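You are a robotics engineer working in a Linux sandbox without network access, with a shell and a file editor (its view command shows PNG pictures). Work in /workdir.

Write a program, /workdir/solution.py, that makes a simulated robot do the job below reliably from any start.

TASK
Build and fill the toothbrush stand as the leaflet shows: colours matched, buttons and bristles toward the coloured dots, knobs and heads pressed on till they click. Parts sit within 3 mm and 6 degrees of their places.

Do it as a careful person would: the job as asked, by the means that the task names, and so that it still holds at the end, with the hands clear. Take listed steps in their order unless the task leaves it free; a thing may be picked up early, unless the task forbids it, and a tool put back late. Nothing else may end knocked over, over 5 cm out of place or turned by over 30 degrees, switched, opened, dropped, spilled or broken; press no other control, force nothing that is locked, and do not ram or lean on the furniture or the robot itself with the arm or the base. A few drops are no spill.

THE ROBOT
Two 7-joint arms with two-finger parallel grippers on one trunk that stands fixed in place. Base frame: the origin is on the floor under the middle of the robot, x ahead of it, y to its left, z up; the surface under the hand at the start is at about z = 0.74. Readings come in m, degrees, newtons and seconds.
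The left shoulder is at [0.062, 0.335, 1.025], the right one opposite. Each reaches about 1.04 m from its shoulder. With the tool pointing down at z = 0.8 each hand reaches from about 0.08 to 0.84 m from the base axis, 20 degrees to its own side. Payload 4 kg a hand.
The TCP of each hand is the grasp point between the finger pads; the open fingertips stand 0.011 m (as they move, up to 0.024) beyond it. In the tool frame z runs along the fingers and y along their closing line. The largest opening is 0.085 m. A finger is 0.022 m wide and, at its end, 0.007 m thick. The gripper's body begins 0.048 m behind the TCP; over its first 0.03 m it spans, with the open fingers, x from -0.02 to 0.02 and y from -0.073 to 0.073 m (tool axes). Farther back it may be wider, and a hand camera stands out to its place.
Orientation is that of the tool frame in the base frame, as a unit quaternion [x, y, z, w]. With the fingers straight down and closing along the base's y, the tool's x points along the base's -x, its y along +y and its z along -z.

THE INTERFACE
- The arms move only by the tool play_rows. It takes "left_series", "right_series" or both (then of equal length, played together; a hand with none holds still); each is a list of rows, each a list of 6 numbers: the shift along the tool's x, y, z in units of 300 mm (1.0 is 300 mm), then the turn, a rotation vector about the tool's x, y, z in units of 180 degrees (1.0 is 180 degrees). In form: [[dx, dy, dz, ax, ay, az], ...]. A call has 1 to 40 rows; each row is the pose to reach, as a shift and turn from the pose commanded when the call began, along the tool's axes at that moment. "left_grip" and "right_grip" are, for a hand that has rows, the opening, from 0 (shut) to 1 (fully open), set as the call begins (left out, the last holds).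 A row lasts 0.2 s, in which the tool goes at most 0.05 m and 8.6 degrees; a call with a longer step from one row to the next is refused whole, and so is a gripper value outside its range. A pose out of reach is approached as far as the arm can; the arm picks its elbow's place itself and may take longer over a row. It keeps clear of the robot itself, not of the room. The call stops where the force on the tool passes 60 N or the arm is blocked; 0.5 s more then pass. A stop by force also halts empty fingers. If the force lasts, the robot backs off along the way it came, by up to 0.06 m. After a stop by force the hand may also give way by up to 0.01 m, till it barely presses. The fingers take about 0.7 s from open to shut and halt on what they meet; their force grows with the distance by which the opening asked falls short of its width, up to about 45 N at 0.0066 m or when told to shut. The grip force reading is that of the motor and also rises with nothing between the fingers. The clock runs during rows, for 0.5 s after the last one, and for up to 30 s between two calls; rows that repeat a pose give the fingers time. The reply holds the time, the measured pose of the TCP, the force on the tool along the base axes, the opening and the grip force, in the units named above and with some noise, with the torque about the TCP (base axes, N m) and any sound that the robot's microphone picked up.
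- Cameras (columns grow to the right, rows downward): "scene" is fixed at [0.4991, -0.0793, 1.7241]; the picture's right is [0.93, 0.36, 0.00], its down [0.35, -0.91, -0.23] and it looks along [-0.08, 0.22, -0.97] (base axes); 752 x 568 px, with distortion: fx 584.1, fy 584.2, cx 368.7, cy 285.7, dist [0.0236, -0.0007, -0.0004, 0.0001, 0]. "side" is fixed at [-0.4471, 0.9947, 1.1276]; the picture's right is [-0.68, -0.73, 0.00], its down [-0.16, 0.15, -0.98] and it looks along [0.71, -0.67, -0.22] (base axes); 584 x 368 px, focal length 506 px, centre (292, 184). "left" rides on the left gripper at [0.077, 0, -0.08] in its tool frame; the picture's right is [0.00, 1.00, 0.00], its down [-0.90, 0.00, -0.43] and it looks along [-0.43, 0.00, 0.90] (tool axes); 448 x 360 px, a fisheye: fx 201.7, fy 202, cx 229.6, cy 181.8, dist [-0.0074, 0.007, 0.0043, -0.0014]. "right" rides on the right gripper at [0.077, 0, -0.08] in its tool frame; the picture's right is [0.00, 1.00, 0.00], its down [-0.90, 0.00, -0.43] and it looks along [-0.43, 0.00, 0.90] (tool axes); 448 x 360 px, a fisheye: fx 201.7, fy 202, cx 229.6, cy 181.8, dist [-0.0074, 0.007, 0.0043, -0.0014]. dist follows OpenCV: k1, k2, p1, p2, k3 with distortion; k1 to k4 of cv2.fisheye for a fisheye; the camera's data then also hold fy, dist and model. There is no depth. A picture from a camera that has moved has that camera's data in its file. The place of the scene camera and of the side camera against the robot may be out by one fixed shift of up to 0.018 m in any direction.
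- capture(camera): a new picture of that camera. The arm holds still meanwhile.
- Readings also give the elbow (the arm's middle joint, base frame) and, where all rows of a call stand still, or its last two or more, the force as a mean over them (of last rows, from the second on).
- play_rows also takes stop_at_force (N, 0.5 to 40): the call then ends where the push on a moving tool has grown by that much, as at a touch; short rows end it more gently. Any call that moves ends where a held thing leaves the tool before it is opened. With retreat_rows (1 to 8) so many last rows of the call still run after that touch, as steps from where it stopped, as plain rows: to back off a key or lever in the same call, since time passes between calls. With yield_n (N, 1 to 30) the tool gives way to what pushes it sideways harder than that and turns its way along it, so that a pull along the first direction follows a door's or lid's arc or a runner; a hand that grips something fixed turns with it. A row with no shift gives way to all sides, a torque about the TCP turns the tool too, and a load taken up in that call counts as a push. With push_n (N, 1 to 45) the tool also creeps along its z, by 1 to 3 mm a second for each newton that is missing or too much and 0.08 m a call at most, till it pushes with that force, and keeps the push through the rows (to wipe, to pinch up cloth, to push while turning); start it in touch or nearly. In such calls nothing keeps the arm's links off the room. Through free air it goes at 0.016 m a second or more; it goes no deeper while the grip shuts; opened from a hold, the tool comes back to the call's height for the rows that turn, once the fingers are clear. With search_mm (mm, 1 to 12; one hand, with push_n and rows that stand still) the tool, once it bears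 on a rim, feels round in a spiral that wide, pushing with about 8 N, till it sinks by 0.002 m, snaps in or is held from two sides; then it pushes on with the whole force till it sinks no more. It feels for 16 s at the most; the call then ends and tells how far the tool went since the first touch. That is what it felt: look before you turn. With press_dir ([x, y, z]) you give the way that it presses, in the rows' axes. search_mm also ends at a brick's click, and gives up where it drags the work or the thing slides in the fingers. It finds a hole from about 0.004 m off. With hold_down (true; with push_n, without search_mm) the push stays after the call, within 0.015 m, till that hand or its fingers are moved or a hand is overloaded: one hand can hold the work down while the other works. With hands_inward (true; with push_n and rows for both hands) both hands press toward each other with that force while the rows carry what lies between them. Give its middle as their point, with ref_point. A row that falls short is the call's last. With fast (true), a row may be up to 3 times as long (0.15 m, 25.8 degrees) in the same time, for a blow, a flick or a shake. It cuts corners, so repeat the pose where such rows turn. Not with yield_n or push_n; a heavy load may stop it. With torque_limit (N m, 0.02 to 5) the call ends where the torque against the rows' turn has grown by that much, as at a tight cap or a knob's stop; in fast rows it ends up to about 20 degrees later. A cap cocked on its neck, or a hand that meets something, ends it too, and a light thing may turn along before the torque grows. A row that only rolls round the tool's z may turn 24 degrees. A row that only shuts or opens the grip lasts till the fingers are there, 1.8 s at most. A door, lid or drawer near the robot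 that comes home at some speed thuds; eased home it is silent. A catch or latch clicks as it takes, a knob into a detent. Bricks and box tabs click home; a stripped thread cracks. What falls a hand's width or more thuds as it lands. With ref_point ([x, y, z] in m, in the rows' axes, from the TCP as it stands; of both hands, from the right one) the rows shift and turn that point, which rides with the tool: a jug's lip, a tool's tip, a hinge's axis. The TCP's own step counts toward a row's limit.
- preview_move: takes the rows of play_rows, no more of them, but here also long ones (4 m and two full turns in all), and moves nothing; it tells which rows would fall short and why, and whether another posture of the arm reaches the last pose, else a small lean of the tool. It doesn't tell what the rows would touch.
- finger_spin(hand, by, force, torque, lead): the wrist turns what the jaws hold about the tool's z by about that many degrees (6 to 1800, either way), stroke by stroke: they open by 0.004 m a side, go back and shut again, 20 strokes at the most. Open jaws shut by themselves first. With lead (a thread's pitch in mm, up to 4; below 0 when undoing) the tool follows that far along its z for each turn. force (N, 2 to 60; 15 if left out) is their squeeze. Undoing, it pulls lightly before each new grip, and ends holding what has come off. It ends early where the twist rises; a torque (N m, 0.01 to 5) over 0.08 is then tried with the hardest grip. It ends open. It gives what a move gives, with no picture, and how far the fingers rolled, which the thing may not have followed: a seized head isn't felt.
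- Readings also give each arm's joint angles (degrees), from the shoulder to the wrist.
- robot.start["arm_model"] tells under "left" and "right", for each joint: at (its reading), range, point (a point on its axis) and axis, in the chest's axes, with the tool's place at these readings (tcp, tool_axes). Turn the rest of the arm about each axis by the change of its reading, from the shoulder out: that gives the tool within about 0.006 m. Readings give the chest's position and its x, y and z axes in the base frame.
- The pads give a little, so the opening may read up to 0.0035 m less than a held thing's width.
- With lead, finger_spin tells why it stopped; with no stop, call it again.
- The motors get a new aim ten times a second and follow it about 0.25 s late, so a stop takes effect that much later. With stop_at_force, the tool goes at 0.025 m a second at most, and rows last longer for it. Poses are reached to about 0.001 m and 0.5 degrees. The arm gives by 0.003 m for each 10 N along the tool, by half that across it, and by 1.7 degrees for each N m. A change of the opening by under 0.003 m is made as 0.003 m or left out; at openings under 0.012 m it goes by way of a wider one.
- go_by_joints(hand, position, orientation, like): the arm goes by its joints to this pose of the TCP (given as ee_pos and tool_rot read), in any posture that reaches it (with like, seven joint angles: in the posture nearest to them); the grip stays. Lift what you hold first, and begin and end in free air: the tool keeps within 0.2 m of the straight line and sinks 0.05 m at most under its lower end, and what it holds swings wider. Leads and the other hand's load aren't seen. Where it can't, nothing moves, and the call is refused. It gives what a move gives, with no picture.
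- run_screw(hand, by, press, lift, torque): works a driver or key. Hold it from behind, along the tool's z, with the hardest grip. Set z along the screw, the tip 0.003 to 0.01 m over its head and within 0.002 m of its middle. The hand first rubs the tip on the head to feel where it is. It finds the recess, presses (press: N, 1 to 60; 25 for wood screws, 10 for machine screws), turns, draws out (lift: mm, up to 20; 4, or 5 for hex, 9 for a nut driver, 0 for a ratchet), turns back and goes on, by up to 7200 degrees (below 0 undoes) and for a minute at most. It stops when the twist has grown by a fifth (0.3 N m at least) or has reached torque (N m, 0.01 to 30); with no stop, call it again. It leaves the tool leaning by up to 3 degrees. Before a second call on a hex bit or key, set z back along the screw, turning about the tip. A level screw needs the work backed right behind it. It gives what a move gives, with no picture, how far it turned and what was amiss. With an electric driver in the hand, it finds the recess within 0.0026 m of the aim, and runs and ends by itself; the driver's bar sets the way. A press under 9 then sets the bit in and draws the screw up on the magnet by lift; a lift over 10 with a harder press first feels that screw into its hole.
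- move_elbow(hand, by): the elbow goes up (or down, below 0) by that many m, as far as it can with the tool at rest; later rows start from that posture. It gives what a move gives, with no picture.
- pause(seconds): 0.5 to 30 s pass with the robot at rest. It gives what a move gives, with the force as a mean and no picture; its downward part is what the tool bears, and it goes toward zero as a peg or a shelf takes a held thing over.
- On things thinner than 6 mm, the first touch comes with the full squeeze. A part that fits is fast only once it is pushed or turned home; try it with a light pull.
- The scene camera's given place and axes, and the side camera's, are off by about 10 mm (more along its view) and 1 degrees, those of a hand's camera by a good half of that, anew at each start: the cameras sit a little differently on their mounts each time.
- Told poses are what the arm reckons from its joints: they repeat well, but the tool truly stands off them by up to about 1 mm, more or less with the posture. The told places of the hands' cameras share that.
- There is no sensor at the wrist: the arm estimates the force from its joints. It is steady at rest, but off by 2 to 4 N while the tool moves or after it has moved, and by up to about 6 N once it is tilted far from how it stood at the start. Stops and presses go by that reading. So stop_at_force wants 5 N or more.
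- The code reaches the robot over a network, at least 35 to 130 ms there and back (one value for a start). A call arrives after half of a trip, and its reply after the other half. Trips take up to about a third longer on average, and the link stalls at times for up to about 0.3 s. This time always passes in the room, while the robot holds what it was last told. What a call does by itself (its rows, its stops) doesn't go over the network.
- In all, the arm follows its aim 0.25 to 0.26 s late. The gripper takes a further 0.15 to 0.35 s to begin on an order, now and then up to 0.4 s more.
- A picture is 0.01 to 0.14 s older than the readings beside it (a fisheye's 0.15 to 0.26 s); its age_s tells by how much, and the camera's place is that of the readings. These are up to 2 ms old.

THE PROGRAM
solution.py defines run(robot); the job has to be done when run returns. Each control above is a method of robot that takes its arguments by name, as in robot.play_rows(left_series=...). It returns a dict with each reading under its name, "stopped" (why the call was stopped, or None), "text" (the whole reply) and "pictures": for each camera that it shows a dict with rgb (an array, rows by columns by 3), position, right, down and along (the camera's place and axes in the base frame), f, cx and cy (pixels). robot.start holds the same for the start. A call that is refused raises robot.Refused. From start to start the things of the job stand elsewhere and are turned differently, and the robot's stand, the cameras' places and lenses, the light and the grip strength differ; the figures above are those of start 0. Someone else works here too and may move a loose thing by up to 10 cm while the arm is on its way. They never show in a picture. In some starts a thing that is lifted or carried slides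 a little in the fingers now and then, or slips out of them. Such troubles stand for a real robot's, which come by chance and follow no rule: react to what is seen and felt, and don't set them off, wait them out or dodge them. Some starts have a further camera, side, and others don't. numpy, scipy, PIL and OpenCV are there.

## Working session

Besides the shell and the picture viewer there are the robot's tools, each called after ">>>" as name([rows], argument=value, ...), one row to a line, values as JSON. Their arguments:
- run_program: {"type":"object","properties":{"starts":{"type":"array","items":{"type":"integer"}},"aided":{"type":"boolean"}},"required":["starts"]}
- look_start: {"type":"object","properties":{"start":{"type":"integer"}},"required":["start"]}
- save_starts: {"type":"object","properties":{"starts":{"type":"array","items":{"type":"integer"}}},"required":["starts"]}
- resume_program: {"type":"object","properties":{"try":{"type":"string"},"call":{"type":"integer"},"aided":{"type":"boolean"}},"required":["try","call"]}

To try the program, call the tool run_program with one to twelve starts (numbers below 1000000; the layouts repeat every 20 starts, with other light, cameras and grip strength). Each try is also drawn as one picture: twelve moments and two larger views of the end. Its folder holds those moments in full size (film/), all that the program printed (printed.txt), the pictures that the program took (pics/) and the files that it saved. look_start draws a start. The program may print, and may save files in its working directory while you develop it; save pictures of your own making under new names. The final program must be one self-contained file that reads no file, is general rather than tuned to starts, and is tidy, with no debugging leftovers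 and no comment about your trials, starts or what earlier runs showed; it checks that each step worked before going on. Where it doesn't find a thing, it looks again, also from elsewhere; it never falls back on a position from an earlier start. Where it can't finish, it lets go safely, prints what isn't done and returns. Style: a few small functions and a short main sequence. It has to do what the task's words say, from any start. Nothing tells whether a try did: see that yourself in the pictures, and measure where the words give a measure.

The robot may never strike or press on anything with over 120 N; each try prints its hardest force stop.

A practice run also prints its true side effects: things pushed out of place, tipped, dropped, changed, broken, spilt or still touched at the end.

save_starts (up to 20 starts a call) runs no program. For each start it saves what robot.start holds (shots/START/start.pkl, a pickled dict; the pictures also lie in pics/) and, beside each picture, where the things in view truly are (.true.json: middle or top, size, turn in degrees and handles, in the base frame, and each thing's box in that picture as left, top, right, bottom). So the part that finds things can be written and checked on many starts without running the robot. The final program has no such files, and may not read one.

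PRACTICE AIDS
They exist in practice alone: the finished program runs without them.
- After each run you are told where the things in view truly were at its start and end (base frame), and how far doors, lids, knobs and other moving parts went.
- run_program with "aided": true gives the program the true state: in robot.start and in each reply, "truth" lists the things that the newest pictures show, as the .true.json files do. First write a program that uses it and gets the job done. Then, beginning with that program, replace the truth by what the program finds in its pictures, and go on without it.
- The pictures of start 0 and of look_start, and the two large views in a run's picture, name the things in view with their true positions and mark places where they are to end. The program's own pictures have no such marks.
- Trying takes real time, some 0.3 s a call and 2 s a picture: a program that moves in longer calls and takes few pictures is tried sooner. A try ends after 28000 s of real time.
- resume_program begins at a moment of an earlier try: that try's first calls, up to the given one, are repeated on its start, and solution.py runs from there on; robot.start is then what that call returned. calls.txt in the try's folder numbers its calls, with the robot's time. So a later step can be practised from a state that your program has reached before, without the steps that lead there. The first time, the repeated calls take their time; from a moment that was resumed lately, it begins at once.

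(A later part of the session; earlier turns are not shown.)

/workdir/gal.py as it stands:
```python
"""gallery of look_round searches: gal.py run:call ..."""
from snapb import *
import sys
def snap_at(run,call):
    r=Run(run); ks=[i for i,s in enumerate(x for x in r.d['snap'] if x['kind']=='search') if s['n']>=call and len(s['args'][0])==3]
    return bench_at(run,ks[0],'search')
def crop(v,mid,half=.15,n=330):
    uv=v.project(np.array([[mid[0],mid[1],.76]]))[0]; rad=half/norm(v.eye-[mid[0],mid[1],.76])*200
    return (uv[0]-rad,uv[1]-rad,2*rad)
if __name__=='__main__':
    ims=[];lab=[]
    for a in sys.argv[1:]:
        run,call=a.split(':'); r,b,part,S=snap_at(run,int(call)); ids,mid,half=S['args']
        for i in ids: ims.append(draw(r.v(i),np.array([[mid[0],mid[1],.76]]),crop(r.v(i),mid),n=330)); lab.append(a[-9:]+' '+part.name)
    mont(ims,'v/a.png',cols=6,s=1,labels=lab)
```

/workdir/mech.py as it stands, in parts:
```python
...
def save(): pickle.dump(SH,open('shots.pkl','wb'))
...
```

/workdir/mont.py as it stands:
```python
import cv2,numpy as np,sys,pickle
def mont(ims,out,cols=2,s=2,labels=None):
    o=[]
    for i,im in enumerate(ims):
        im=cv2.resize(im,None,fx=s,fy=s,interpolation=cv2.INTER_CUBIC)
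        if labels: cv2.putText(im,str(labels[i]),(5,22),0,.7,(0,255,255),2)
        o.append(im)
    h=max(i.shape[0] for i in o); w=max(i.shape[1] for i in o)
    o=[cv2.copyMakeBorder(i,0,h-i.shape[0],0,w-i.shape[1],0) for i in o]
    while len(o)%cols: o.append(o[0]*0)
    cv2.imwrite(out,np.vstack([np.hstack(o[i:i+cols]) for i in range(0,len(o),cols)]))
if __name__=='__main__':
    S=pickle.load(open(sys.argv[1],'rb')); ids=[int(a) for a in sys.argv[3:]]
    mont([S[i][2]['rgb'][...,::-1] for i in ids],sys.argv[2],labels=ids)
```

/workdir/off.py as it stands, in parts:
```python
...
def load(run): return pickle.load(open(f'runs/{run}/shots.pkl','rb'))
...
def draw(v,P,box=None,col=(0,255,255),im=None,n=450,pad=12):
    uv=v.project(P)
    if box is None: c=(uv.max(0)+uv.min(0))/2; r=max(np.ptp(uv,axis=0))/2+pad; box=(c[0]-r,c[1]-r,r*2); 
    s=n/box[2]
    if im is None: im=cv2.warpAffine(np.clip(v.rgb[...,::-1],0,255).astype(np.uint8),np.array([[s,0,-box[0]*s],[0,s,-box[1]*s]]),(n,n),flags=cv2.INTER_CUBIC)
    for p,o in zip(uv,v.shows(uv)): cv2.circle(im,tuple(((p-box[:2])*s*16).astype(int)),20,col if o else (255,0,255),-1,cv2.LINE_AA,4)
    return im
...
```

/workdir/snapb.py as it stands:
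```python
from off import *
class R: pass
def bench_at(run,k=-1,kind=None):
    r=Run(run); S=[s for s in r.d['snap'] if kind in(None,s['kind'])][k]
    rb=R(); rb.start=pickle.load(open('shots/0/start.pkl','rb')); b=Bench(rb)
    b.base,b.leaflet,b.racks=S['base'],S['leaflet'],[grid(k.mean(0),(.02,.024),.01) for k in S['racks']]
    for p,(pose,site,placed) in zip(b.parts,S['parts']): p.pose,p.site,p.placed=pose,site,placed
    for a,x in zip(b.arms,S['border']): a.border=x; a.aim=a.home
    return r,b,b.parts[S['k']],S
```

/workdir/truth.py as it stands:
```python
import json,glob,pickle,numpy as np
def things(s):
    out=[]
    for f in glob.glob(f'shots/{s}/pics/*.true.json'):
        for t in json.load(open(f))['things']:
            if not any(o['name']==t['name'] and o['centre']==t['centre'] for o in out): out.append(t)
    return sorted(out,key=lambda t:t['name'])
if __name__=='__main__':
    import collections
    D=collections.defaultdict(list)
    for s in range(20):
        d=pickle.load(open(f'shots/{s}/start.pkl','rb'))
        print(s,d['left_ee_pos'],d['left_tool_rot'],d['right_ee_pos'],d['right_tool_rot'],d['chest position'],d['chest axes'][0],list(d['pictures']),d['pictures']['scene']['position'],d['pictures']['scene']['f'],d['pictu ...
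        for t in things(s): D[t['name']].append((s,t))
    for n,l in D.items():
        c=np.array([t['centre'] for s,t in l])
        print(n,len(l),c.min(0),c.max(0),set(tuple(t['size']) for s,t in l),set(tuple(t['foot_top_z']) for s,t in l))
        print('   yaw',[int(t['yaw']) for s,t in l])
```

```bash
cd /workdir && ./lg 035_start80 1566 1624 all | grep -v " fit \| view " | cut -c1-230; ./lg 035_start80 1261 1276 | cut -c1-200
```

```text
1566 2710 r play [ 334.7 -215.1 939.7] F [-1.2 0. 0.2] w85.1 g0 q3467 [-16. 121. 52. 22.] 
1569 2715 r play [ 258.7 -226.2 940. ] F [0.5 0.8 0.1] w85.1 g0 q3467 [-22. 131. 51. 123.] 
1571 2716 search timer [ 326.3 -283.2 755.2][-50.6 90. 179.8]
1571 2716 plan timer right grip [-230. 45.] key 0 -45 turn -105 tilt 90 > (0, array([ 320., -400., 740.]))
1572 2721 r play [ 322.7 -214.9 920. ] F [-1.8 1.5 0.5] w85.1 g0 q3467 [-13. 141. 28. 70.] 
1573 2726 r play [ 305.8 -160.3 908. ] F [-1.1 1.9 0.9] w85.1 g0 q3467 [-74. 142. 36. 3.] ["right hand out of reach, approached as far as the arm can: row 9 (row 9: the arm would meet the robot's body; "]
1573 2726 TROUBLE in approach the right hand did not arrive: out of reach
1573 2726 PRINT timer: the right hand did not arrive: out of reach
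1574 2727 r play {'right_grip': 1.0} [ 305.9 -160.3 908.1] F [-1.7 1.7 0.9] w85.1 g0 q3467 [-74. 142. 36. 3.] 
1575 2728 r play [ 305.5 -160.2 1060.5] F [-1.1 0.5 0. ] w85.1 g0 q3467 [-48. 123. 61. -6.] 
1576 2735 r go_b [ 380.1 -399.9 1100.1] F [-0.3 1.6 0.6] w85.1 g0 q3467 [ -8. 94. 83. 122.] 
1576 2735 TROUBLE in approach no hand can take it to its place
1576 2735 plan timer right grip [-180. -8.] key -180 -8 turn 195 tilt 0 > False
1576 2735 plan timer right grip [-50. -45.] key -180 45 turn 270 tilt 90 > (0, array([ 320., -400., 740.]))
1576 2735 plan timer right grip [-50. -45.] key -180 45 turn 270 tilt 90 > (0, array([ 320., -400., 740.]))
1577 2740 r play [ 280.9 -228.3 899.9] F [-1.9 1.1 0.5] w85.1 g0 q3467 [-34. 134. 71. 8.] 
1578 2741 r play {'right_grip': 0.565} [ 281. -228.5 899.7] F [-2.6 1.4 0.4] w48.3 g0 q3467 [-34. 134. 71. 8.] 
1581 2744 r play [ 280.9 -228.5 1059.9] F [-2.4 1.2 -0.5] w48.3 g0 q3467 [-38. 119. 89. 43.] 
1582 2745 r play {'right_grip': 1.0} [ 280.7 -228.8 1059.9] F [-1.7 2.5 0. ] w85.1 g0 q3467 [-38. 119. 89. 43.] 
1583 2748 r play [ 271.7 -188.1 1059.8] F [-1.8 0.6 0.9] w85.1 g0 q3467 [-13. 110. 77. 89.] 
1586 2753 r play [ 434.8 -264.3 1060.2] F [-1. 0.5 0. ] w85.1 g0 q3467 [-0. 92. 78. 0.] 
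1589 2759 r play [ 307.1 -392. 1059.9] F [-0.4 1.9 -0.3] w85.1 g0 q3467 [ 11. 111. 77. -88.] 
1591 2760 search timer [ 326.4 -283.1 755. ][ -18. 89.3 -148.2]
1592 2761 r play [ 307.2 -391.8 1059.9] F [-0.4 1.9 -0.2] w85.1 g0 q3467 [ 11. 111. 77. -88.] 
1593 2762 r play {'right_grip': 1.0} [ 307.2 -391.8 1059.9] F [-0.4 1.9 -0.3] w85.1 g0 q3467 [ 11. 111. 77. -88.] 
1594 2764 r play [ 323.9 -297.1 939.3] F [-1.3 1. 0.6] w85.1 g0 q3467 [ 1. 126. 51. -69.] 
1597 2769 r play [ 334.3 -215.3 939.9] F [-0.8 0.5 -0.1] w85.1 g0 q3467 [-13. 121. 52. 23.] 
1600 2775 r play [ 258. -225.7 939.9] F [-0.2 0.9 -0.3] w85.1 g0 q3467 [-19. 131. 52. 122.] 
1602 2776 search timer [ 326.5 -283.3 755.6][ -50.1 89.7 -179.9]
1602 2776 plan timer right grip [-50. -45.] key -180 45 turn 270 tilt 90 > (0, array([ 320., -400., 740.]))
1603 2780 r play [ 281.6 -228.8 899.3] F [-1.6 2. 0.6] w85.1 g0 q3467 [-26. 134. 68. 11.] 
1604 2781 r play {'right_grip': 0.565} [ 281.6 -228.8 899.4] F [-0.7 2.9 0.5] w48.3 g0 q3467 [-26. 134. 67. 12.] 
1605 2782 r play [ 281.6 -228.8 899.3] F [-0.7 2.9 0.5] w48.3 g0 q3467 [-26. 134. 67. 12.] 
1606 2786 r play {'stop_at_force': 7} [ 280.8 -228.3 830.5] F [-1.6 1.9 1.4] w48.3 g0 q3467 [-22. 137. 60. -3.] 
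1607 2789 r play {'stop_at_force': 7} [ 280.4 -228.9 765.4] F [-1. 1.9 2. ] w48.3 g0 q3467 [-17. 137. 54. -16.] 
1607 2789 gap -0.6
1610 2791 r play {'right_grip': 0.0} [ 280.5 -228.9 765.8] F [-1.2 1.8 2.2] w29.7 g40 q3467 [-17. 137. 54. -16.] 
1611 2796 r play [ 299.3 -304.3 940.6] F [-0.5 1.4 -0.5] w29.7 g40 q3467 [ -1. 127. 54. 19.] 
1612 2801 r play [ 320.5 -390. 862.1] F [-2. 2.4 1.2] w29.7 g40 q3467 [ 14. 133. 50. -156.] 
1614 2802 inhand [ 0.9 -1.6 -2. ] [ 0.1 -7.1 -0. ]
1615 2802 r play [ 320.6 -391.1 825. ] F [-1. 1.8 0.1] w29.7 g40 q3467 [ 16. 131. 47. -164.] 
1616 2805 r play {'stop_at_force': 7} [ 319.6 -390.8 811. ] F [-0.7 2.6 1.2] w29.7 g40 q3467 [ 26. 132. 40. -158.] ['stopped in row 9 (right hand): TOUCH']
1616 2805 gap 6.6
1617 2806 r play {'right_grip': 0.565} [ 319.6 -390.8 811. ] F [-0.8 2.5 1. ] w48.1 g0 q3467 [ 26. 131. 40. -158.] 
1618 2808 r play [ 319.4 -391.2 1059.9] F [-0.9 1.8 -1. ] w48.1 g0 q3467 [ 29. 118. 86. -134.] 
1619 2809 r play {'right_grip': 1.0} [ 318.9 -391.4 1059.9] F [-0.9 2.1 -1.1] w84.9 g0 q3467 [ 29. 119. 86. -134.] 
1620 2813 r play [ 315.9 -357.1 1059.8] F [-2.1 0.5 0.1] w84.9 g0 q3467 [ 20. 133. 75. -90.] ['the right upper arm leant on something, up to 25 N', 'stops so far: 1', 'stopped in row 13 (right hand): the arm wa
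1620 2813 TROUBLE in make_way the right hand did not arrive: stopped in row 13 (right hand): the arm was blocked (upper arm on something outside); the commanded pose is now the measured one
1620 2813 PRINT timer: the right hand did not arrive: stopped in row 13 (right hand): the arm was blocked (upper arm on something outside); the commanded pose is now the measured one
1621 2814 r play {'right_grip': 1.0} [ 315.9 -357.3 1059.8] F [-2. 0.4 0.1] w84.9 g0 q3467 [ 20. 133. 75. -90.] ['stops so far: 1']
1622 2814 r play [ 315.9 -357.2 1059.8] F [-2. 0.5 0.1] w84.9 g0 q3467 [ 20. 133. 75. -90.] ['stops so far: 1']
1623 2826 r go_b [ 379.4 -399.9 1099.7] F [-1.7 1.2 0.4] w84.9 g0 q3467 [ -2. 94. 84. 122.] ['stops so far: 1']
1623 2826 ===== tube [564.4 41.1 741.4][71.8 0. 0. ]
1623 2826 plan tube right grip [-288. -16.] key 0 -16 turn 0 tilt 0 > False
1624 2830 r play [ 441.7 -252.4 1052.9] F [-0.6 2. -0.7] w84.9 g0 q3467 [-6. 88. 82. 22.] ['stops so far: 1']
1261 2138 l go_b [ 380.8 400.3 1099.6] F [ 0.8 1.4 -1.3] w85.1 g0 q3467 [ 6. 94. 84. 123.] 
1261 2138 TROUBLE in approach no hand can take it to its place
1261 2138 plan beaker right grip [-135. -16.] key -135 -16 turn 150 tilt 0 > False
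1261 2138 plan beaker left grip [285. -8.] key -75 -8 turn 75 tilt 0 > False
1261 2138 plan beaker left grip [288. -42.] key -180 45 turn 90 tilt 90 > (0, array([320., 440., 740.]))
1261 2138 plan beaker left grip [288. -42.] key -180 45 turn 90 tilt 90 > (0, array([320., 440., 740.]))
1264 2148 l play {'left_grip': 0.859} [255.3 492.1 899.8] F [ 3.2 0.9 -0.1] w73.1 g0 q3467 [ 31. 118. 79. -8.] 
1266 2149 view 254 left
1266 2149 fit fallen beaker.fallen_outline [254] sup 0.86 d [ 0.5 -0. -0.1] [-0. 0.1 0.4] -> [278.8 420.3 764.3] 109.5
1266 2149 plan beaker left grip [289. -42.] key -180 45 turn 90 tilt 90 > (0, array([320., 440., 740.]))
1268 2151 l play {'left_grip': 0.859} [254.6 491. 899.7] F [ 3.8 -1.5 0.5] w73.1 g0 q3467 [ 31. 118. 79. -7.] 
1270 2156 l play {'stop_at_force': 7} [254.9 491. 837.7] F [ 1.9 -0.3 -0.2] w73.1 g0 q3467 [ 29. 120. 71. -0.] 
1271 2159 l play {'stop_at_force': 7} [254.9 491.3 774.1] F [ 2.1 -0.2 -0.8] w73.1 g0 q3467 [ 25. 121. 64. 6.] 
1271 2159 gap 0.1
1273 2160 view 255 left
1273 2160 fit take beaker.fallen_outline [255] sup 0.13 d [2.5 1.5 0. ] [0. 0. 0.6] -> [281.3 421.8 764.4] 110.1
1273 2160 TROUBLE in take it is not between the fingers
1273 2160 PRINT beaker: it is not between the fingers
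1274 2161 l play {'left_grip': 1.0} [255. 491.3 774.4] F [ 2.1 -0.2 -0.8] w85.1 g0 q3467 [ 25. 121. 64. 6.] 
1276 2171 l go_b [ 379.8 400. 1099.6] F [-0.1 1.8 1. ] w85.1 g0 q3467 [ -5. 94. 84. 122.] 
1276 2171 TROUBLE in approach no hand can take it to its place
1276 2171 plan beaker right grip [-135. -16.] key -135 -16 turn 150 tilt 0 > False
1276 2171 plan beaker left grip [285. -8.] key -75 -8 turn 75 tilt 0 > False
1276 2171 plan beaker left grip [289. -42.] key -180 45 turn 90 tilt 90 > (0, array([320., 440., 740.]))
1276 2171 plan beaker left grip [289. -42.] key -180 45 turn 90 tilt 90 > (0, array([320., 440., 740.]))
```

View /workdir/runs/035_start80/film.png

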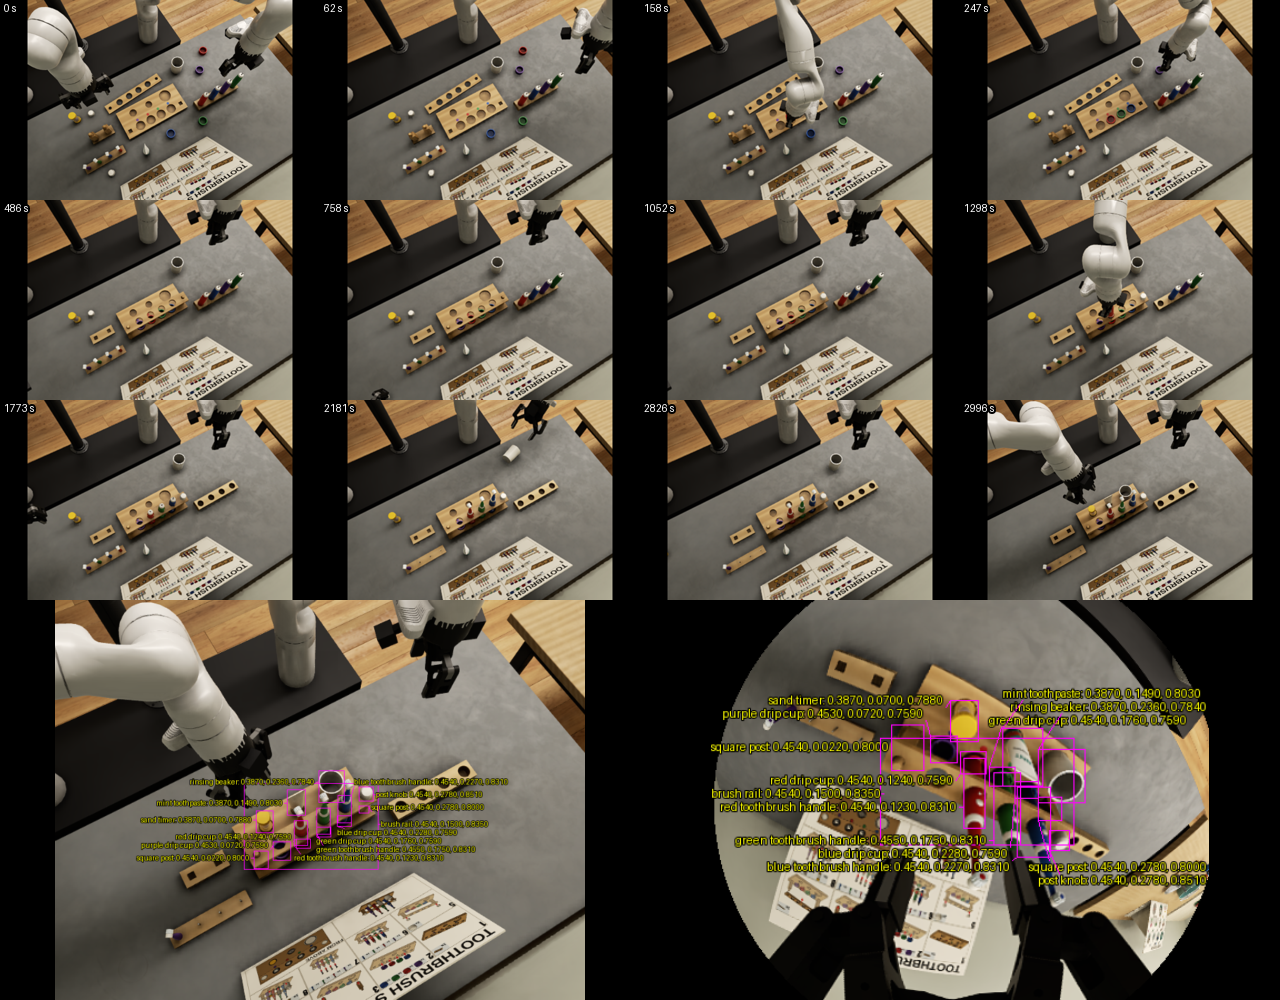

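```bash
cd /workdir && python - <<'E'
from PIL import Image
a=Image.open('start0/pics/000_side.png').convert('RGB'); b=Image.open('start0/pics/000_scene.png').convert('RGB')
c=Image.new('RGB',(a.width+b.width,max(a.height,b.height))); c.paste(a,(0,0)); c.paste(b,(a.width,0)); c.save('v/a.png')
E
grep -l "leant on" runs/*/log.txt; grep -h "leant on" runs/*/log.txt | cut -c1-200 | head
```

```text
runs/023_start20/log.txt
runs/030_start47/log.txt
runs/035_start80/log.txt
runs/035_start81/log.txt
 353  561     r play  [ 335.7 -391.6  948.2] F [0.  1.9 1. ] w54.7 g50 q3467 [-17. 110.  74. 144.] ['the right forearm leant on something, up to 72 N', 'stops so far: 1', 'stopped in row 11 (right han
 354  566     r play {'stop_at_force': 7} [ 336.6 -391.2  854.2] F [0.8 1.7 1.3] w54.7 g50 q3467 [-16. 116.  57. 148.] ['the right forearm leant on something, up to 6 N', 'stops so far: 1']
 777 1348     r play  [ 323.2 -379.7 1058.4] F [-0.4  2.2 -0.2] w85.2 g0 q3467 [ 39. 124.  72. -33.] ['the right upper arm leant on something, up to 74 N', 'hardest press of base, trunk or arm so far:
1620 2813     r play  [ 315.9 -357.1 1059.8] F [-2.1  0.5  0.1] w84.9 g0 q3467 [ 20. 133.  75. -90.] ['the right upper arm leant on something, up to 25 N', 'stops so far: 1', 'stopped in row 13 (right
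1707 2956     l play {'stop_at_force': 7} [ 293.5 -168.5  773.4] F [ 0.1 -1.7 -0.5] w73.1 g0 q3467 [ 28. 126. -29. -31.] ['the left forearm leant on something, up to 14 N']
```

View /workdir/v/a.png

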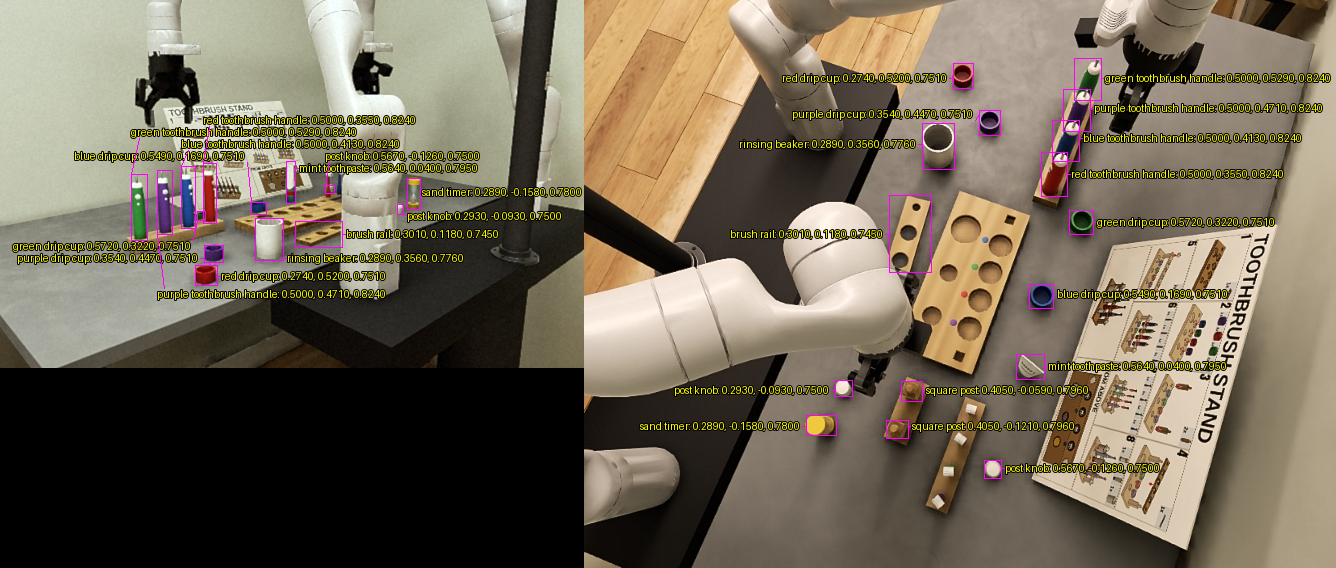

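```bash
cd /workdir && ls shots | tr '\n' ' '; ls shots/0 shots/0/pics runs/035_start80 | head -40; sed -n '1,3p;1620,1621p' runs/035_start80/calls.txt | cut -c1-400
```

```text
0 1 10 11 12 13 14 15 16 17 18 19 2 3 4 5 6 7 8 9 runs/035_start80:
calls.txt
dev.pkl
film
film.png
log.txt
pics
printed.txt
solution.py

shots/0:
pics
start.pkl

shots/0/pics:
000_left.json
000_left.png
000_left.true.json
000_right.json
000_right.png
000_right.true.json
000_scene.json
000_scene.png
000_scene.true.json
000_side.json
000_side.png
000_side.true.json
1 1.3 s play_rows
2 15.1 s go_by_joints
3 15.9 s play_rows
1620 2813.0 s play_rows
1621 2813.7 s play_rows
```

>>> save_starts(starts=[20,47,80,81])

```text
shots/20: start.pkl, pics/000_scene.true.json, pics/000_right.true.json, pics/000_left.true.json, pics/000_side.true.json
shots/47: start.pkl, pics/000_scene.true.json, pics/000_right.true.json, pics/000_left.true.json, pics/000_side.true.json
shots/80: start.pkl, pics/000_scene.true.json, pics/000_right.true.json, pics/000_left.true.json, pics/000_side.true.json
shots/81: start.pkl, pics/000_scene.true.json, pics/000_right.true.json, pics/000_left.true.json, pics/000_side.true.json
```

```bash
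cd /workdir && python - <<'E'
import pickle,numpy as np,cv2
np.set_printoptions(precision=2,suppress=True)
T=[]
for s in (0,1,2,3,20,47,80,81):
    d=pickle.load(open(f'shots/{s}/start.pkl','rb')); row=[]
    for cam in ('scene',):
        p=d['pictures'][cam]; im=p['rgb'].copy(); print(s,np.array(p['position']),np.array(d['pictures']['side']['position']),np.array(d['left_elbow']),np.array(d['arm_model']['left']['point'][1]),np.array(d['chest position']))
        A=np.array([p['right'],p['down'],p['along']])
        def px(q): c=A@(np.array(q)-p['position']); return tuple(int(v) for v in (c[0]/c[2]*p['f']+p['cx'],c[1]/c[2]*p['f']+p['cy']))
        for x in (-.1,0,.1):
            for y in (-.3,-.2,-.1,0,.1,.2,.3): cv2.circle(im,px([x,y,.755]),3,(255,0,0) if y else (0,255,0),-1)
        cv2.putText(im,str(s),(10,30),0,1,(255,255,0),2); T.append(cv2.resize(im,(376,284)))
cv2.imwrite('v/a.png',np.vstack([np.hstack(T[:4]),np.hstack(T[4:])])[...,::-1])
E
```

```text
0 [ 0.5  -0.08  1.72] [-0.45  0.99  1.13] [0.3  0.23 1.35] [0.06 0.33 0.  ] [ 0.   -0.    1.02]
1 [ 0.16 -0.2   1.72] [0.16 0.71 1.16] [0.22 0.27 1.41] [0.06 0.34 0.  ] [-0.   -0.    1.02]
2 [0.19 0.04 1.75] [0.17 1.21 1.32] [0.27 0.52 1.33] [0.06 0.33 0.  ] [-0.   -0.    1.02]
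3 [0.07 0.18 1.73] [0.06 0.84 1.1 ] [0.28 0.4  1.38] [0.06 0.34 0.  ] [-0.   -0.    1.02]
20 [ 0.47 -0.14  2.07] [-0.57  2.5   1.88] [0.22 0.26 1.41] [0.06 0.33 0.  ] [-0.    0.    1.02]
47 [0.13 0.31 2.12] [-0.06  0.85  1.08] [0.2  0.34 1.42] [0.06 0.34 0.  ] [0.   0.   1.02]
80 [0.67 0.03 1.71] [0.01 0.91 1.05] [0.26 0.24 1.38] [0.06 0.33 0.  ] [-0.    0.    1.02]
81 [ 0.2  -0.06  1.74] [0.14 0.68 1.22] [0.28 0.35 1.38] [0.06 0.34 0.  ] [0.   0.   1.03]
```

View /workdir/v/a.png

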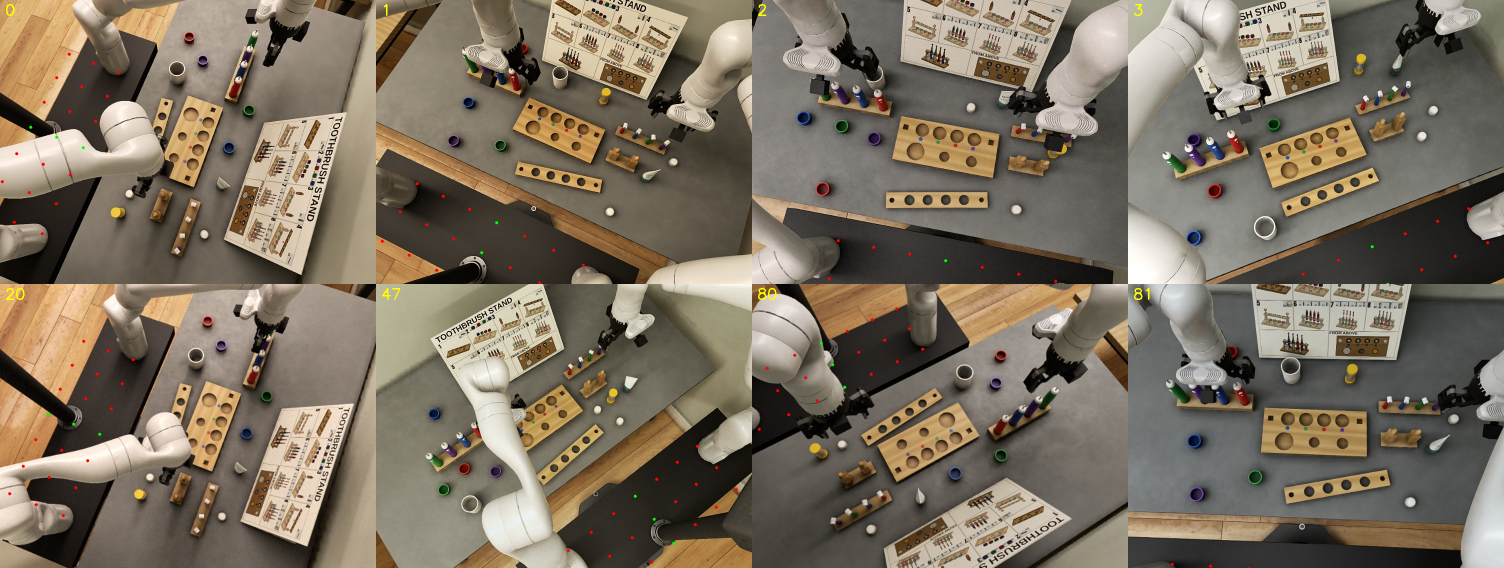

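```bash
cd /workdir && ./lg 035_start81 1696 1712 all | grep -v " fit \| view " | cut -c1-200; ./lg 035_start83 225 300 | grep -v "fit standing" | cut -c1-170 | head -50; cat gal2.py off.py
```

```text
1696 2935 r play [ 273.1 -180.8 1060.3] F [ 0. -3.7 -0.7] w85.1 g0 q3467 [ -4. 110. 76. 122.] 
1697 2938 r go_b [ 380.1 -399.9 1099.8] F [ 0.7 -1.3 -1.4] w85.1 g0 q3467 [ 1. 94. 84. 123.] 
1698 2941 l play [ 321.4 -25. 1008.5] F [-0.3 -1.3 -0.7] w65.2 g0 q3467 [-30. 119. 28. 30.] 
1699 2944 l play [ 294.6 -169.6 899.3] F [ 0.3 -2.9 -0.6] w65.2 g0 q3467 [ 38. 123. -9. -40.] 
1700 2946 l play {'left_grip': 0.859} [ 294.6 -169.6 899.2] F [ 0.4 -2.9 -0.7] w73.1 g0 q3467 [ 38. 123. -9. -40.] 
1702 2947 plan beaker left grip [130. 42.] key 0 -45 turn 105 tilt 90 > (0, array([320., 440., 741.]))
1703 2948 l play [ 293.4 -168.7 899.4] F [-0.2 -2.5 -0.7] w73.1 g0 q3467 [ 38. 123. -9. -40.] 
1704 2949 l play {'left_grip': 0.859} [ 293.5 -168.7 899.4] F [-0.4 -2.6 -0.6] w73.1 g0 q3467 [ 38. 123. -9. -40.] 
1705 2950 l play [ 293.5 -168.7 899.3] F [-0.1 -2.6 -0.7] w73.1 g0 q3467 [ 38. 123. -9. -40.] 
1706 2953 l play {'stop_at_force': 7} [ 292.8 -168.5 836.3] F [-0.3 -2. -0.3] w73.1 g0 q3467 [ 34. 125. -20. -35.] 
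1707 2956 l play {'stop_at_force': 7} [ 293.5 -168.5 773.4] F [ 0.1 -1.7 -0.5] w73.1 g0 q3467 [ 28. 126. -29. -31.] ['the left forearm leant on something, up to 14 N']
1707 2956 gap -0.8
1710 2959 l play {'left_grip': 0.0} [ 293.3 -168.5 773.7] F [ 0. -1.8 -0.3] w53.5 g48 q3467 [ 28. 126. -29. -31.] 
1711 2963 l play [ 318.8 26.3 1031.1] F [-0.5 -1.8 -1.6] w53.5 g48 q3467 [ 25. 105. 59. 17.] 
1712 2967 l play [321.5 435.2 867.7] F [-1.9 0.9 1.7] w53.5 g49 q3467 [ 38. 128. 46. 44.] 
 226 362 view 48 left
 226 362 plan post left grip [270. -0.] key 90 0 turn 0 tilt 0 > False
 229 370 l play {'left_grip': 0.4} [ 404.8 -160.8 900.5] F [ 0.3 -0.4 -0.3] w33.6 g0 q3467 [ 24. 64. 72. -133.] 
 231 375 l play {'stop_at_force': 7} [ 404.8 -159.9 821. ] F [-0.9 -0.8 0.1] w33.6 g0 q3467 [ 23. 70. 62. -132.] 
 231 375 gap -0.4
 233 376 view 49 left
 233 376 fit take post.outline [49] sup 0.69 d [-0.2 1.6 -0.1] [-0. -0. 0.3] -> [ 404.1 -158.7 745.3] -179.5
 234 378 l play {'left_grip': 0.0} [ 405. -160. 821.4] F [-1. -0.8 0.2] w22.1 g44 q3467 [ 23. 70. 62. -132.] 
 236 381 l play {'left_grip': 0.331} [ 404.9 -160.4 946.4] F [ 1.5 -0.3 -0.1] w28.8 g0 q3467 [ 25. 60. 79. -134.] ['heard: thud']
 237 382 l play {'left_grip': 0.0} [ 404.9 -160.4 946.4] F [ 1.4 -0.3 0. ] w0.0 g35 q3467 [ 25. 60. 79. -134.] 
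 237 382 TROUBLE in put DROP
 239 397 l go_b [ 380.3 399.9 1100.2] F [ 1. -0.8 1.1] w0.0 g35 q3467 [ 6. 94. 84. 122.] 
 241 399 r play {'right_grip': 1.0} [ 380.1 -399.8 1099.9] F [-1.6 1.6 0. ] w85.1 g0 q3467 [ 2. 94. 84. 123.] 
 244 403 view 50 right
 247 409 view 51 right
 250 415 view 52 right
 250 415 fit fallen post.fallen_outline [50, 51, 52] sup 0.41 d [ 1.4 -1.6 -1.4] [-0. 2.6 -1.5] -> [ 393.2 -242.4 770.6] 76.8
 250 415 fit fallen post.fallen_outline [50, 51, 52] sup 0.46 d [ 2.7 2.2 -4.7] [ -0. -12.4 0.5] -> [ 493.9 -314.4 740.6] 92.7
 250 415 fit fallen post.fallen_outline [50, 51, 52] sup 0.29 d [-2.1 -0.5 2.3] [0. 0. 6.2] -> [ 488.4 -230.4 758.8] -104.3
 250 415 fit fallen post.fallen_outline [50, 51, 52] sup 0.32 d [0.1 0.7 3.8] [-0. -8.5 5. ] -> [ 487.7 -317. 744. ] 72.1
 250 415 fit fallen post.fallen_outline [50, 51, 52] sup 0.54 d [-0.6 -1.9 -9.3] [-0. -9.3 -2.3] -> [ 494. -315.5 740.7] -97.5
 250 415 fit fallen post.fallen_outline [50, 51, 52] sup 0.33 d [-0.2 -3. 2.1] [ 0. -7. 1.1] -> [ 505.3 -290.1 779.8] -80.1
 250 415 fit fallen post.fallen_outline [50, 51, 52] sup 0.47 d [0.4 1.3 2.2] [ 0. -2.7 -2.5] -> [ 419.4 -229.4 781. ] -78.0
 250 415 fit fallen post.fallen_outline [50, 51, 52] sup 0.52 d [-1.8 2. 4.2] [ 0. -5.2 -2.4] -> [ 419.8 -233.6 780.7] -77.1
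 250 415 fit fallen post.fallen_outline [50, 51, 52] sup 0.26 d [-0.2 0.5 2.2] [0. 2.6 5.3] -> [ 511.4 -185.4 767.3] 74.7
 250 415 fit fallen post.fallen_outline [50, 51, 52] sup 0.48 d [0.7 1.1 0.1] [ 0. -0.5 1.9] -> [ 411.2 -141.3 755. ] -113.2
 250 415 fit fallen post.fallen_outline [50, 51, 52] sup 0.34 d [0.1 0.6 2.4] [0. 1.1 2. ] -> [ 514.4 -133.1 750.9] 75.2
 250 415 fit fallen post.fallen_outline [50, 51, 52] sup 0.44 d [-0.3 0.5 -2.7] [ 0. -0.4 1.6] -> [ 417.4 -135.7 769.1] -112.4
 250 415 fit fallen post.fallen_outline [50, 51, 52] sup 0.34 d [-0.4 0.2 5.1] [ 0. -2.5 -4.9] -> [ 513.9 -129.7 765.5] 91.9
 250 415 fit fallen post.fallen_outline [50, 51, 52] sup 0.35 d [-0.1 -0.3 -0.9] [ 0. 0.9 -2.8] -> [ 488. -147.3 740.9] -71.3
 250 415 fit fallen post.fallen_outline [50, 51, 52] sup 0.43 d [ 2.9 -0.6 7.2] [-0. 4.6 0.3] -> [ 492.1 -214. 772. ] 90.3
 250 415 fit fallen post.fallen_outline [50, 51, 52] sup 0.42 d [ 2.5 -0.5 7.4] [-0. 0.3 -0.3] -> [ 491.8 -214.2 772.7] 90.7
 250 415 search post [ 405.4 -236.4 751.3][41.6 -0. -0. ]
 252 420 r play {'right_grip': 1.0} [ 415.9 -269.7 1060. ] F [-0.6 3. 0.8] w85.1 g0 q3467 [ 18. 96. 76. -90.] 
 255 423 view 53 right
 258 428 view 54 right
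 261 434 view 55 right
 261 434 fit fallen post.fallen_outline [50, 51, 52, 53, 54, 55] sup 0.32 d [-1.3 0.4 -1.1] [ 0. -3.4 0.5] -> [ 497. -313.9 755.2] 120.3
 261 434 fit fallen post.fallen_outline [50, 51, 52, 53, 54, 55] sup 0.34 d [-1.4 -1. -2.5] [0. 1.7 1.4] -> [ 489.6 -316.2 751.4] -106.1
 261 434 fit fallen post.fallen_outline [50, 51, 52, 53, 54, 55] sup 0.42 d [-0.7 -1. 0.5] [-0. 4.4 2.8] -> [ 383.4 -223.3 795.5] -111.2
 261 434 fit fallen post.fallen_outline [50, 51, 52, 53, 54, 55] sup 0.30 d [ 2.4 -1. 0.8] [0. 1.7 0.9] -> [ 494.4 -252.6 736.9] 84.4
 261 434 fit fallen post.fallen_outline [50, 51, 52, 53, 54, 55] sup 0.37 d [ 2.5 -1.1 -1.7] [ 0. -8.5 2.6] -> [ 498.7 -310.3 747.1] 83.4
 261 434 fit fallen post.fallen_outline [50, 51, 52, 53, 54, 55] sup 0.30 d [-0.2 1.7 0.7] [ 0. -7.3 -2.5] -> [ 496.4 -268.8 768.6] -88.2
 261 434 fit fallen post.fallen_outline [50, 51, 52, 53, 54, 55] sup 0.39 d [ 2.6 -1.6 -0.3] [ 0. -8.7 -1.5] -> [ 499.1 -247.6 755. ] -93.3
 261 434 fit fallen post.fallen_outline [50, 51, 52, 53, 54, 55] sup 0.36 d [ 2. -0.9 1.3] [ 0. -3.9 -2. ] -> [ 500.2 -319.4 747.6] 113.0
 261 434 fit fallen post.fallen_outline [50, 51, 52, 53, 54, 55] sup 0.42 d [ 0.2 -0.4 -3.1] [-0. -4.5 0.9] -> [ 499.1 -136.7 738.2] -94.4
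 261 434 fit fallen post.fallen_outline [50, 51, 52, 53, 54, 55] sup 0.31 d [-2.1 0.5 3.2] [-0. 0.7 -0.6] -> [ 513. -135.7 759.8] 91.9
 261 434 fit fallen post.fallen_outline [50, 51, 52, 53, 54, 55] sup 0.29 d [-1.3 -0.6 -0.7] [-2.9 3.2 -1.5] -> [ 504.3 -170.4 782.8] 74.7
 261 434 fit fallen post.fallen_outline [50, 51, 52, 53, 54, 55] sup 0.32 d [ 0.7 -0.9 0.8] [ 0. -0.4 1.7] -> [ 418.5 -134.5 736.2] -114.2
 261 434 fit fallen post.fallen_outline [50, 51, 52, 53, 54, 55] sup 0.41 d [-3.2 2.7 -6. ] [ 0. -4.9 -1.3] -> [ 493.8 -137.4 739.1] -85.1
"""draw cases of cases.pkl"""
from gal import *
R=pickle.load(open('cases.pkl','rb')); ims=[];lab=[]
for a in sys.argv[1:]:
    x=R[int(a)]; r,b,part,S=bench_at(x['run'],x['k'],'search'); ids,mid,half=S['args']
    c=x['m'] if x['m'] is not None else mid
    if x['T']: c=min(x['T'],key=lambda t:norm(t[:2]-c[:2]))
    for i in ids:
        v=r.v(i); box=crop(v,c,.19 if part.name=='rail' else .11); P=c[None]
        if x['pose'] is not None:
            o=part.fallen_outline if x['pose'][2,2]<.8 and part.name!='rail' else part.outline
            P=posed(o(apply(inv(x['pose']),v.eye)/MM),x['pose'])[0]
        ims.append(draw(v,P,box,n=250)); lab.append(a+' '+part.name[:4])
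mont(ims,'v/a.png',cols=6,s=1,labels=lab)
import build,importlib,pickle,time,numpy as np,cv2
from main import *
import main
from truth import things
from mont import mont
np.set_printoptions(suppress=True,precision=2,linewidth=200)
def mk(shot,mount=np.zeros(6),gains=None):
    h,r,pic,tag=shot
    return View(pic,mount,white_balance(pic) if gains is None else gains,rigid(r[h+'_ee_pos'],Rotation.from_quat(r[h+'_tool_rot'])),r[h+'_width'])
def load(run): return pickle.load(open(f'runs/{run}/shots.pkl','rb'))
def truebase(s): return np.array([t for t in things(s%20) if t['name']=='red toothbrush handle'][0]['centre'][:2])-[.5,.355]+[.418,.15]
def draw(v,P,box=None,col=(0,255,255),im=None,n=450,pad=12):
    uv=v.project(P)
    if box is None: c=(uv.max(0)+uv.min(0))/2; r=max(np.ptp(uv,axis=0))/2+pad; box=(c[0]-r,c[1]-r,r*2); 
    s=n/box[2]
    if im is None: im=cv2.warpAffine(np.clip(v.rgb[...,::-1],0,255).astype(np.uint8),np.array([[s,0,-box[0]*s],[0,s,-box[1]*s]]),(n,n),flags=cv2.INTER_CUBIC)
    for p,o in zip(uv,v.shows(uv)): cv2.circle(im,tuple(((p-box[:2])*s*16).astype(int)),20,col if o else (255,0,255),-1,cv2.LINE_AA,4)
    return im
def drawpart(v,part,pose,**k): return draw(v,posed(part.outline(apply(inv(pose),v.eye)/MM),pose)[0],**k)
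class Run:
    def __init__(s,name):
        s.d=pickle.load(open(f'runs/{name}/dev.pkl','rb')); s.ev=s.d['ev']; s.c={}
    def v(s,i):
        if i not in s.c:
            side,pic,g,hand,op,tr=s.d['views'][i]; s.c[i]=View(pic,s.d['mounts'][side],g,hand,op); s.c[i].truth=tr; s.c[i].id=i
        return s.c[i]
    def raw(s,i): return np.clip(s.v(i).rgb[...,::-1],0,255).astype(np.uint8)
    def fit(s,i,nm=''):
        return [e for e in s.ev if i in e[1] and nm in e[0]][-1]
def partof(nm):
    w=nm.split('.')[0].split(); return Part(w[-1],w[0] if len(w)>1 else None)
if __name__=='__main__':
    import sys
    r=Run(sys.argv[1]); ims=[]; lab=[]
    for a in sys.argv[2:]:
        if a.endswith('r'): ims.append(r.raw(int(a[:-1])))
        else:
            i=int(a); e=[e for e in r.ev if i in e[1] and not e[0].startswith('marks')][-1]; ims.append(drawpart(r.v(i),partof(e[0]),e[3],n=360))
        lab.append(a)
    mont(ims,'v/a.png',cols=min(4,len(ims)),s=1,labels=lab)
```

```bash
cd /workdir && cat > shw.py <<'E'
"""shw.py RUN x y z half view... : crops round a spot"""
from gal import *
r=Run(sys.argv[1]); c=np.array([float(a) for a in sys.argv[2:5]])*1e-3; half=float(sys.argv[5])*1e-3; ims=[]
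for i in sys.argv[6:]:
    v=r.v(int(i)); ims.append(draw(v,c[None],crop(v,c,half),n=250))
mont(ims,'v/a.png',cols=6,s=1,labels=sys.argv[6:])
E
python shw.py 035_start83 405 -215 780 90 50 51 52 53 54 55; cp v/a.png v/b.png; ./lg 035_start82 955 1000 | grep -v "fit " | cut -c1-150; grep -n "search green head\|search purple head\|search blue head" runs/035_start82/log.txt | head -8 | cut -c1-150
```

```text
 955 1601 view 184 right
 955 1601 ===== green head [ 504.8 -248.5 749.6][19.3 0. -0. ]
 955 1601 plan green head right grip [-161. -0.] key 180 0 turn 0 tilt 0 > False
 957 1605 r play {'right_grip': 0.3} [ 505.4 -248.8 900.3] F [ 1.8 -1.7 -0.1] w26.0 g0 q3467 [-4. 98. 54. 7.] 
 959 1606 view 185 right
 959 1606 plan green head right grip [-159. -8.] key 180 -8 turn 0 tilt 0 > False
 961 1609 r play {'right_grip': 0.3} [ 505.9 -248.4 900.5] F [ 2.6 -1.1 -0.1] w26.0 g0 q3467 [-4. 89. 65. 7.] 
 963 1614 r play {'stop_at_force': 7} [ 505.4 -248.7 821.4] F [ 1. -0.8 0.2] w26.0 g0 q3467 [-3. 94. 54. 6.] 
 963 1614 gap -0.2
 965 1615 view 186 right
 966 1616 r play {'right_grip': 0.0} [ 505.5 -248.6 821.8] F [ 1.1 -0.8 0.2] w12.4 g51 q3467 [-3. 94. 54. 6.] 
 968 1619 r play {'right_grip': 0.216} [ 495.5 -184.2 947.7] F [ 2.1 -3. -1.8] w17.9 g0 q3467 [-4. 84. 73. -4.] ['heard: thud']
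 969 1620 r play {'right_grip': 0.0} [ 495.5 -184.2 947.7] F [ 2. -2.9 -1.9] w0.0 g41 q3467 [-4. 84. 73. -4.] 
 969 1620 TROUBLE in put DROP
 971 1623 r play {'right_grip': 1.0} [ 495.5 -184. 1060. ] F [-1. -0.7 -0.9] w85.1 g0 q3467 [-4. 69. 92. -3.] 
 974 1628 view 187 right
 977 1634 view 188 right
 980 1640 view 189 right
 980 1640 search green head [ 495.2 -184.6 750. ][14.6 0. -0. ]
 982 1642 r play {'right_grip': 1.0} [ 493.1 -294.1 1059.5] F [ 1.2 -0.4 -2.2] w85.1 g0 q3467 [ 21. 84. 80. -90.] 
 985 1645 view 190 right
 988 1650 view 191 right
 991 1656 view 192 right
 991 1656 search green head [ 494.7 -184.7 748.9][17.7 -0. -0. ]
 991 1656 PRINT green head: DROP
 992 1657 r play {'right_grip': 1.0} [ 452.7 -159. 940.1] F [2.3 1.3 0.1] w85.1 g0 q3467 [-42. 98. 62. 105.] 
 994 1661 r go_b [ 379.9 -399.9 1100. ] F [ 1. -0.9 1.1] w85.1 g0 q3467 [ -4. 94. 83. 122.] 
 994 1661 TROUBLE in approach no hand can take it to its place
 994 1661 plan green head right grip [-360. 0.] key 0 0 turn 0 tilt 0 > False
 994 1661 plan green head left grip [360. 0.] key 0 0 turn 0 tilt 0 > False
 994 1661 plan green head right grip [-180. 0.] key 180 0 turn 0 tilt 0 > False
 994 1661 plan green head left grip [180. 0.] key 180 0 turn 0 tilt 0 > False
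 994 1661 plan green head right grip [-180. 0.] key 180 0 turn 0 tilt 0 > False
 994 1661 plan green head right grip [-180. 0.] key 180 0 turn 0 tilt 0 > False
 994 1661 plan green head left grip [180. 0.] key 180 0 turn 0 tilt 0 > False
 994 1661 plan green head left grip [180. 0.] key 180 0 turn 0 tilt 0 > False
 994 1661 plan tube right grip [-360. -8.] key 0 -8 turn 0 tilt 0 > False
 994 1661 plan tube right grip [-171. -0.] key 180 0 turn 0 tilt 0 > (0, array([ 320., -440., 740.]))
 994 1661 plan tube right grip [-171. -0.] key 180 0 turn 0 tilt 0 > (0, array([ 320., -440., 740.]))
 997 1671 r play {'right_grip': 0.624} [581.4 -92.9 899.6] F [-0.6 -2.5 1.2] w53.1 g0 q3467 [ 7. 71. 66. -12.] 
 999 1672 view 193 right
 999 1672 plan tube right grip [-171. 0.] key 180 0 turn 0 tilt 0 > (0, array([ 320., -440., 740.]))
1655: 980 1640   search green head [ 495.2 -184.6  750. ][14.6  0.  -0. ]
1667: 991 1656   search green head [ 494.7 -184.7  748.9][17.7 -0.  -0. ]
1963:1140 1927   search blue head [ 505.4 -200.5  749.6][18.5  0.  -0. ]
1975:1151 1943   search blue head [ 505.3 -200.6  748.9][-23.6   0.    0. ]
2005:1168 1977   search blue head [ 504.2 -201.   748.6][-44.4  -0.    0. ]
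2017:1179 1993   search blue head [ 504.8 -200.6  747.8][-41.3  -0.   -0. ]
2049:1198 2033   search blue head [ 504.2 -201.   750.3][-66.6  -0.    0. ]
2061:1209 2049   search blue head [ 504.6 -200.6  747.9][-42.5   0.   -0. ]
```

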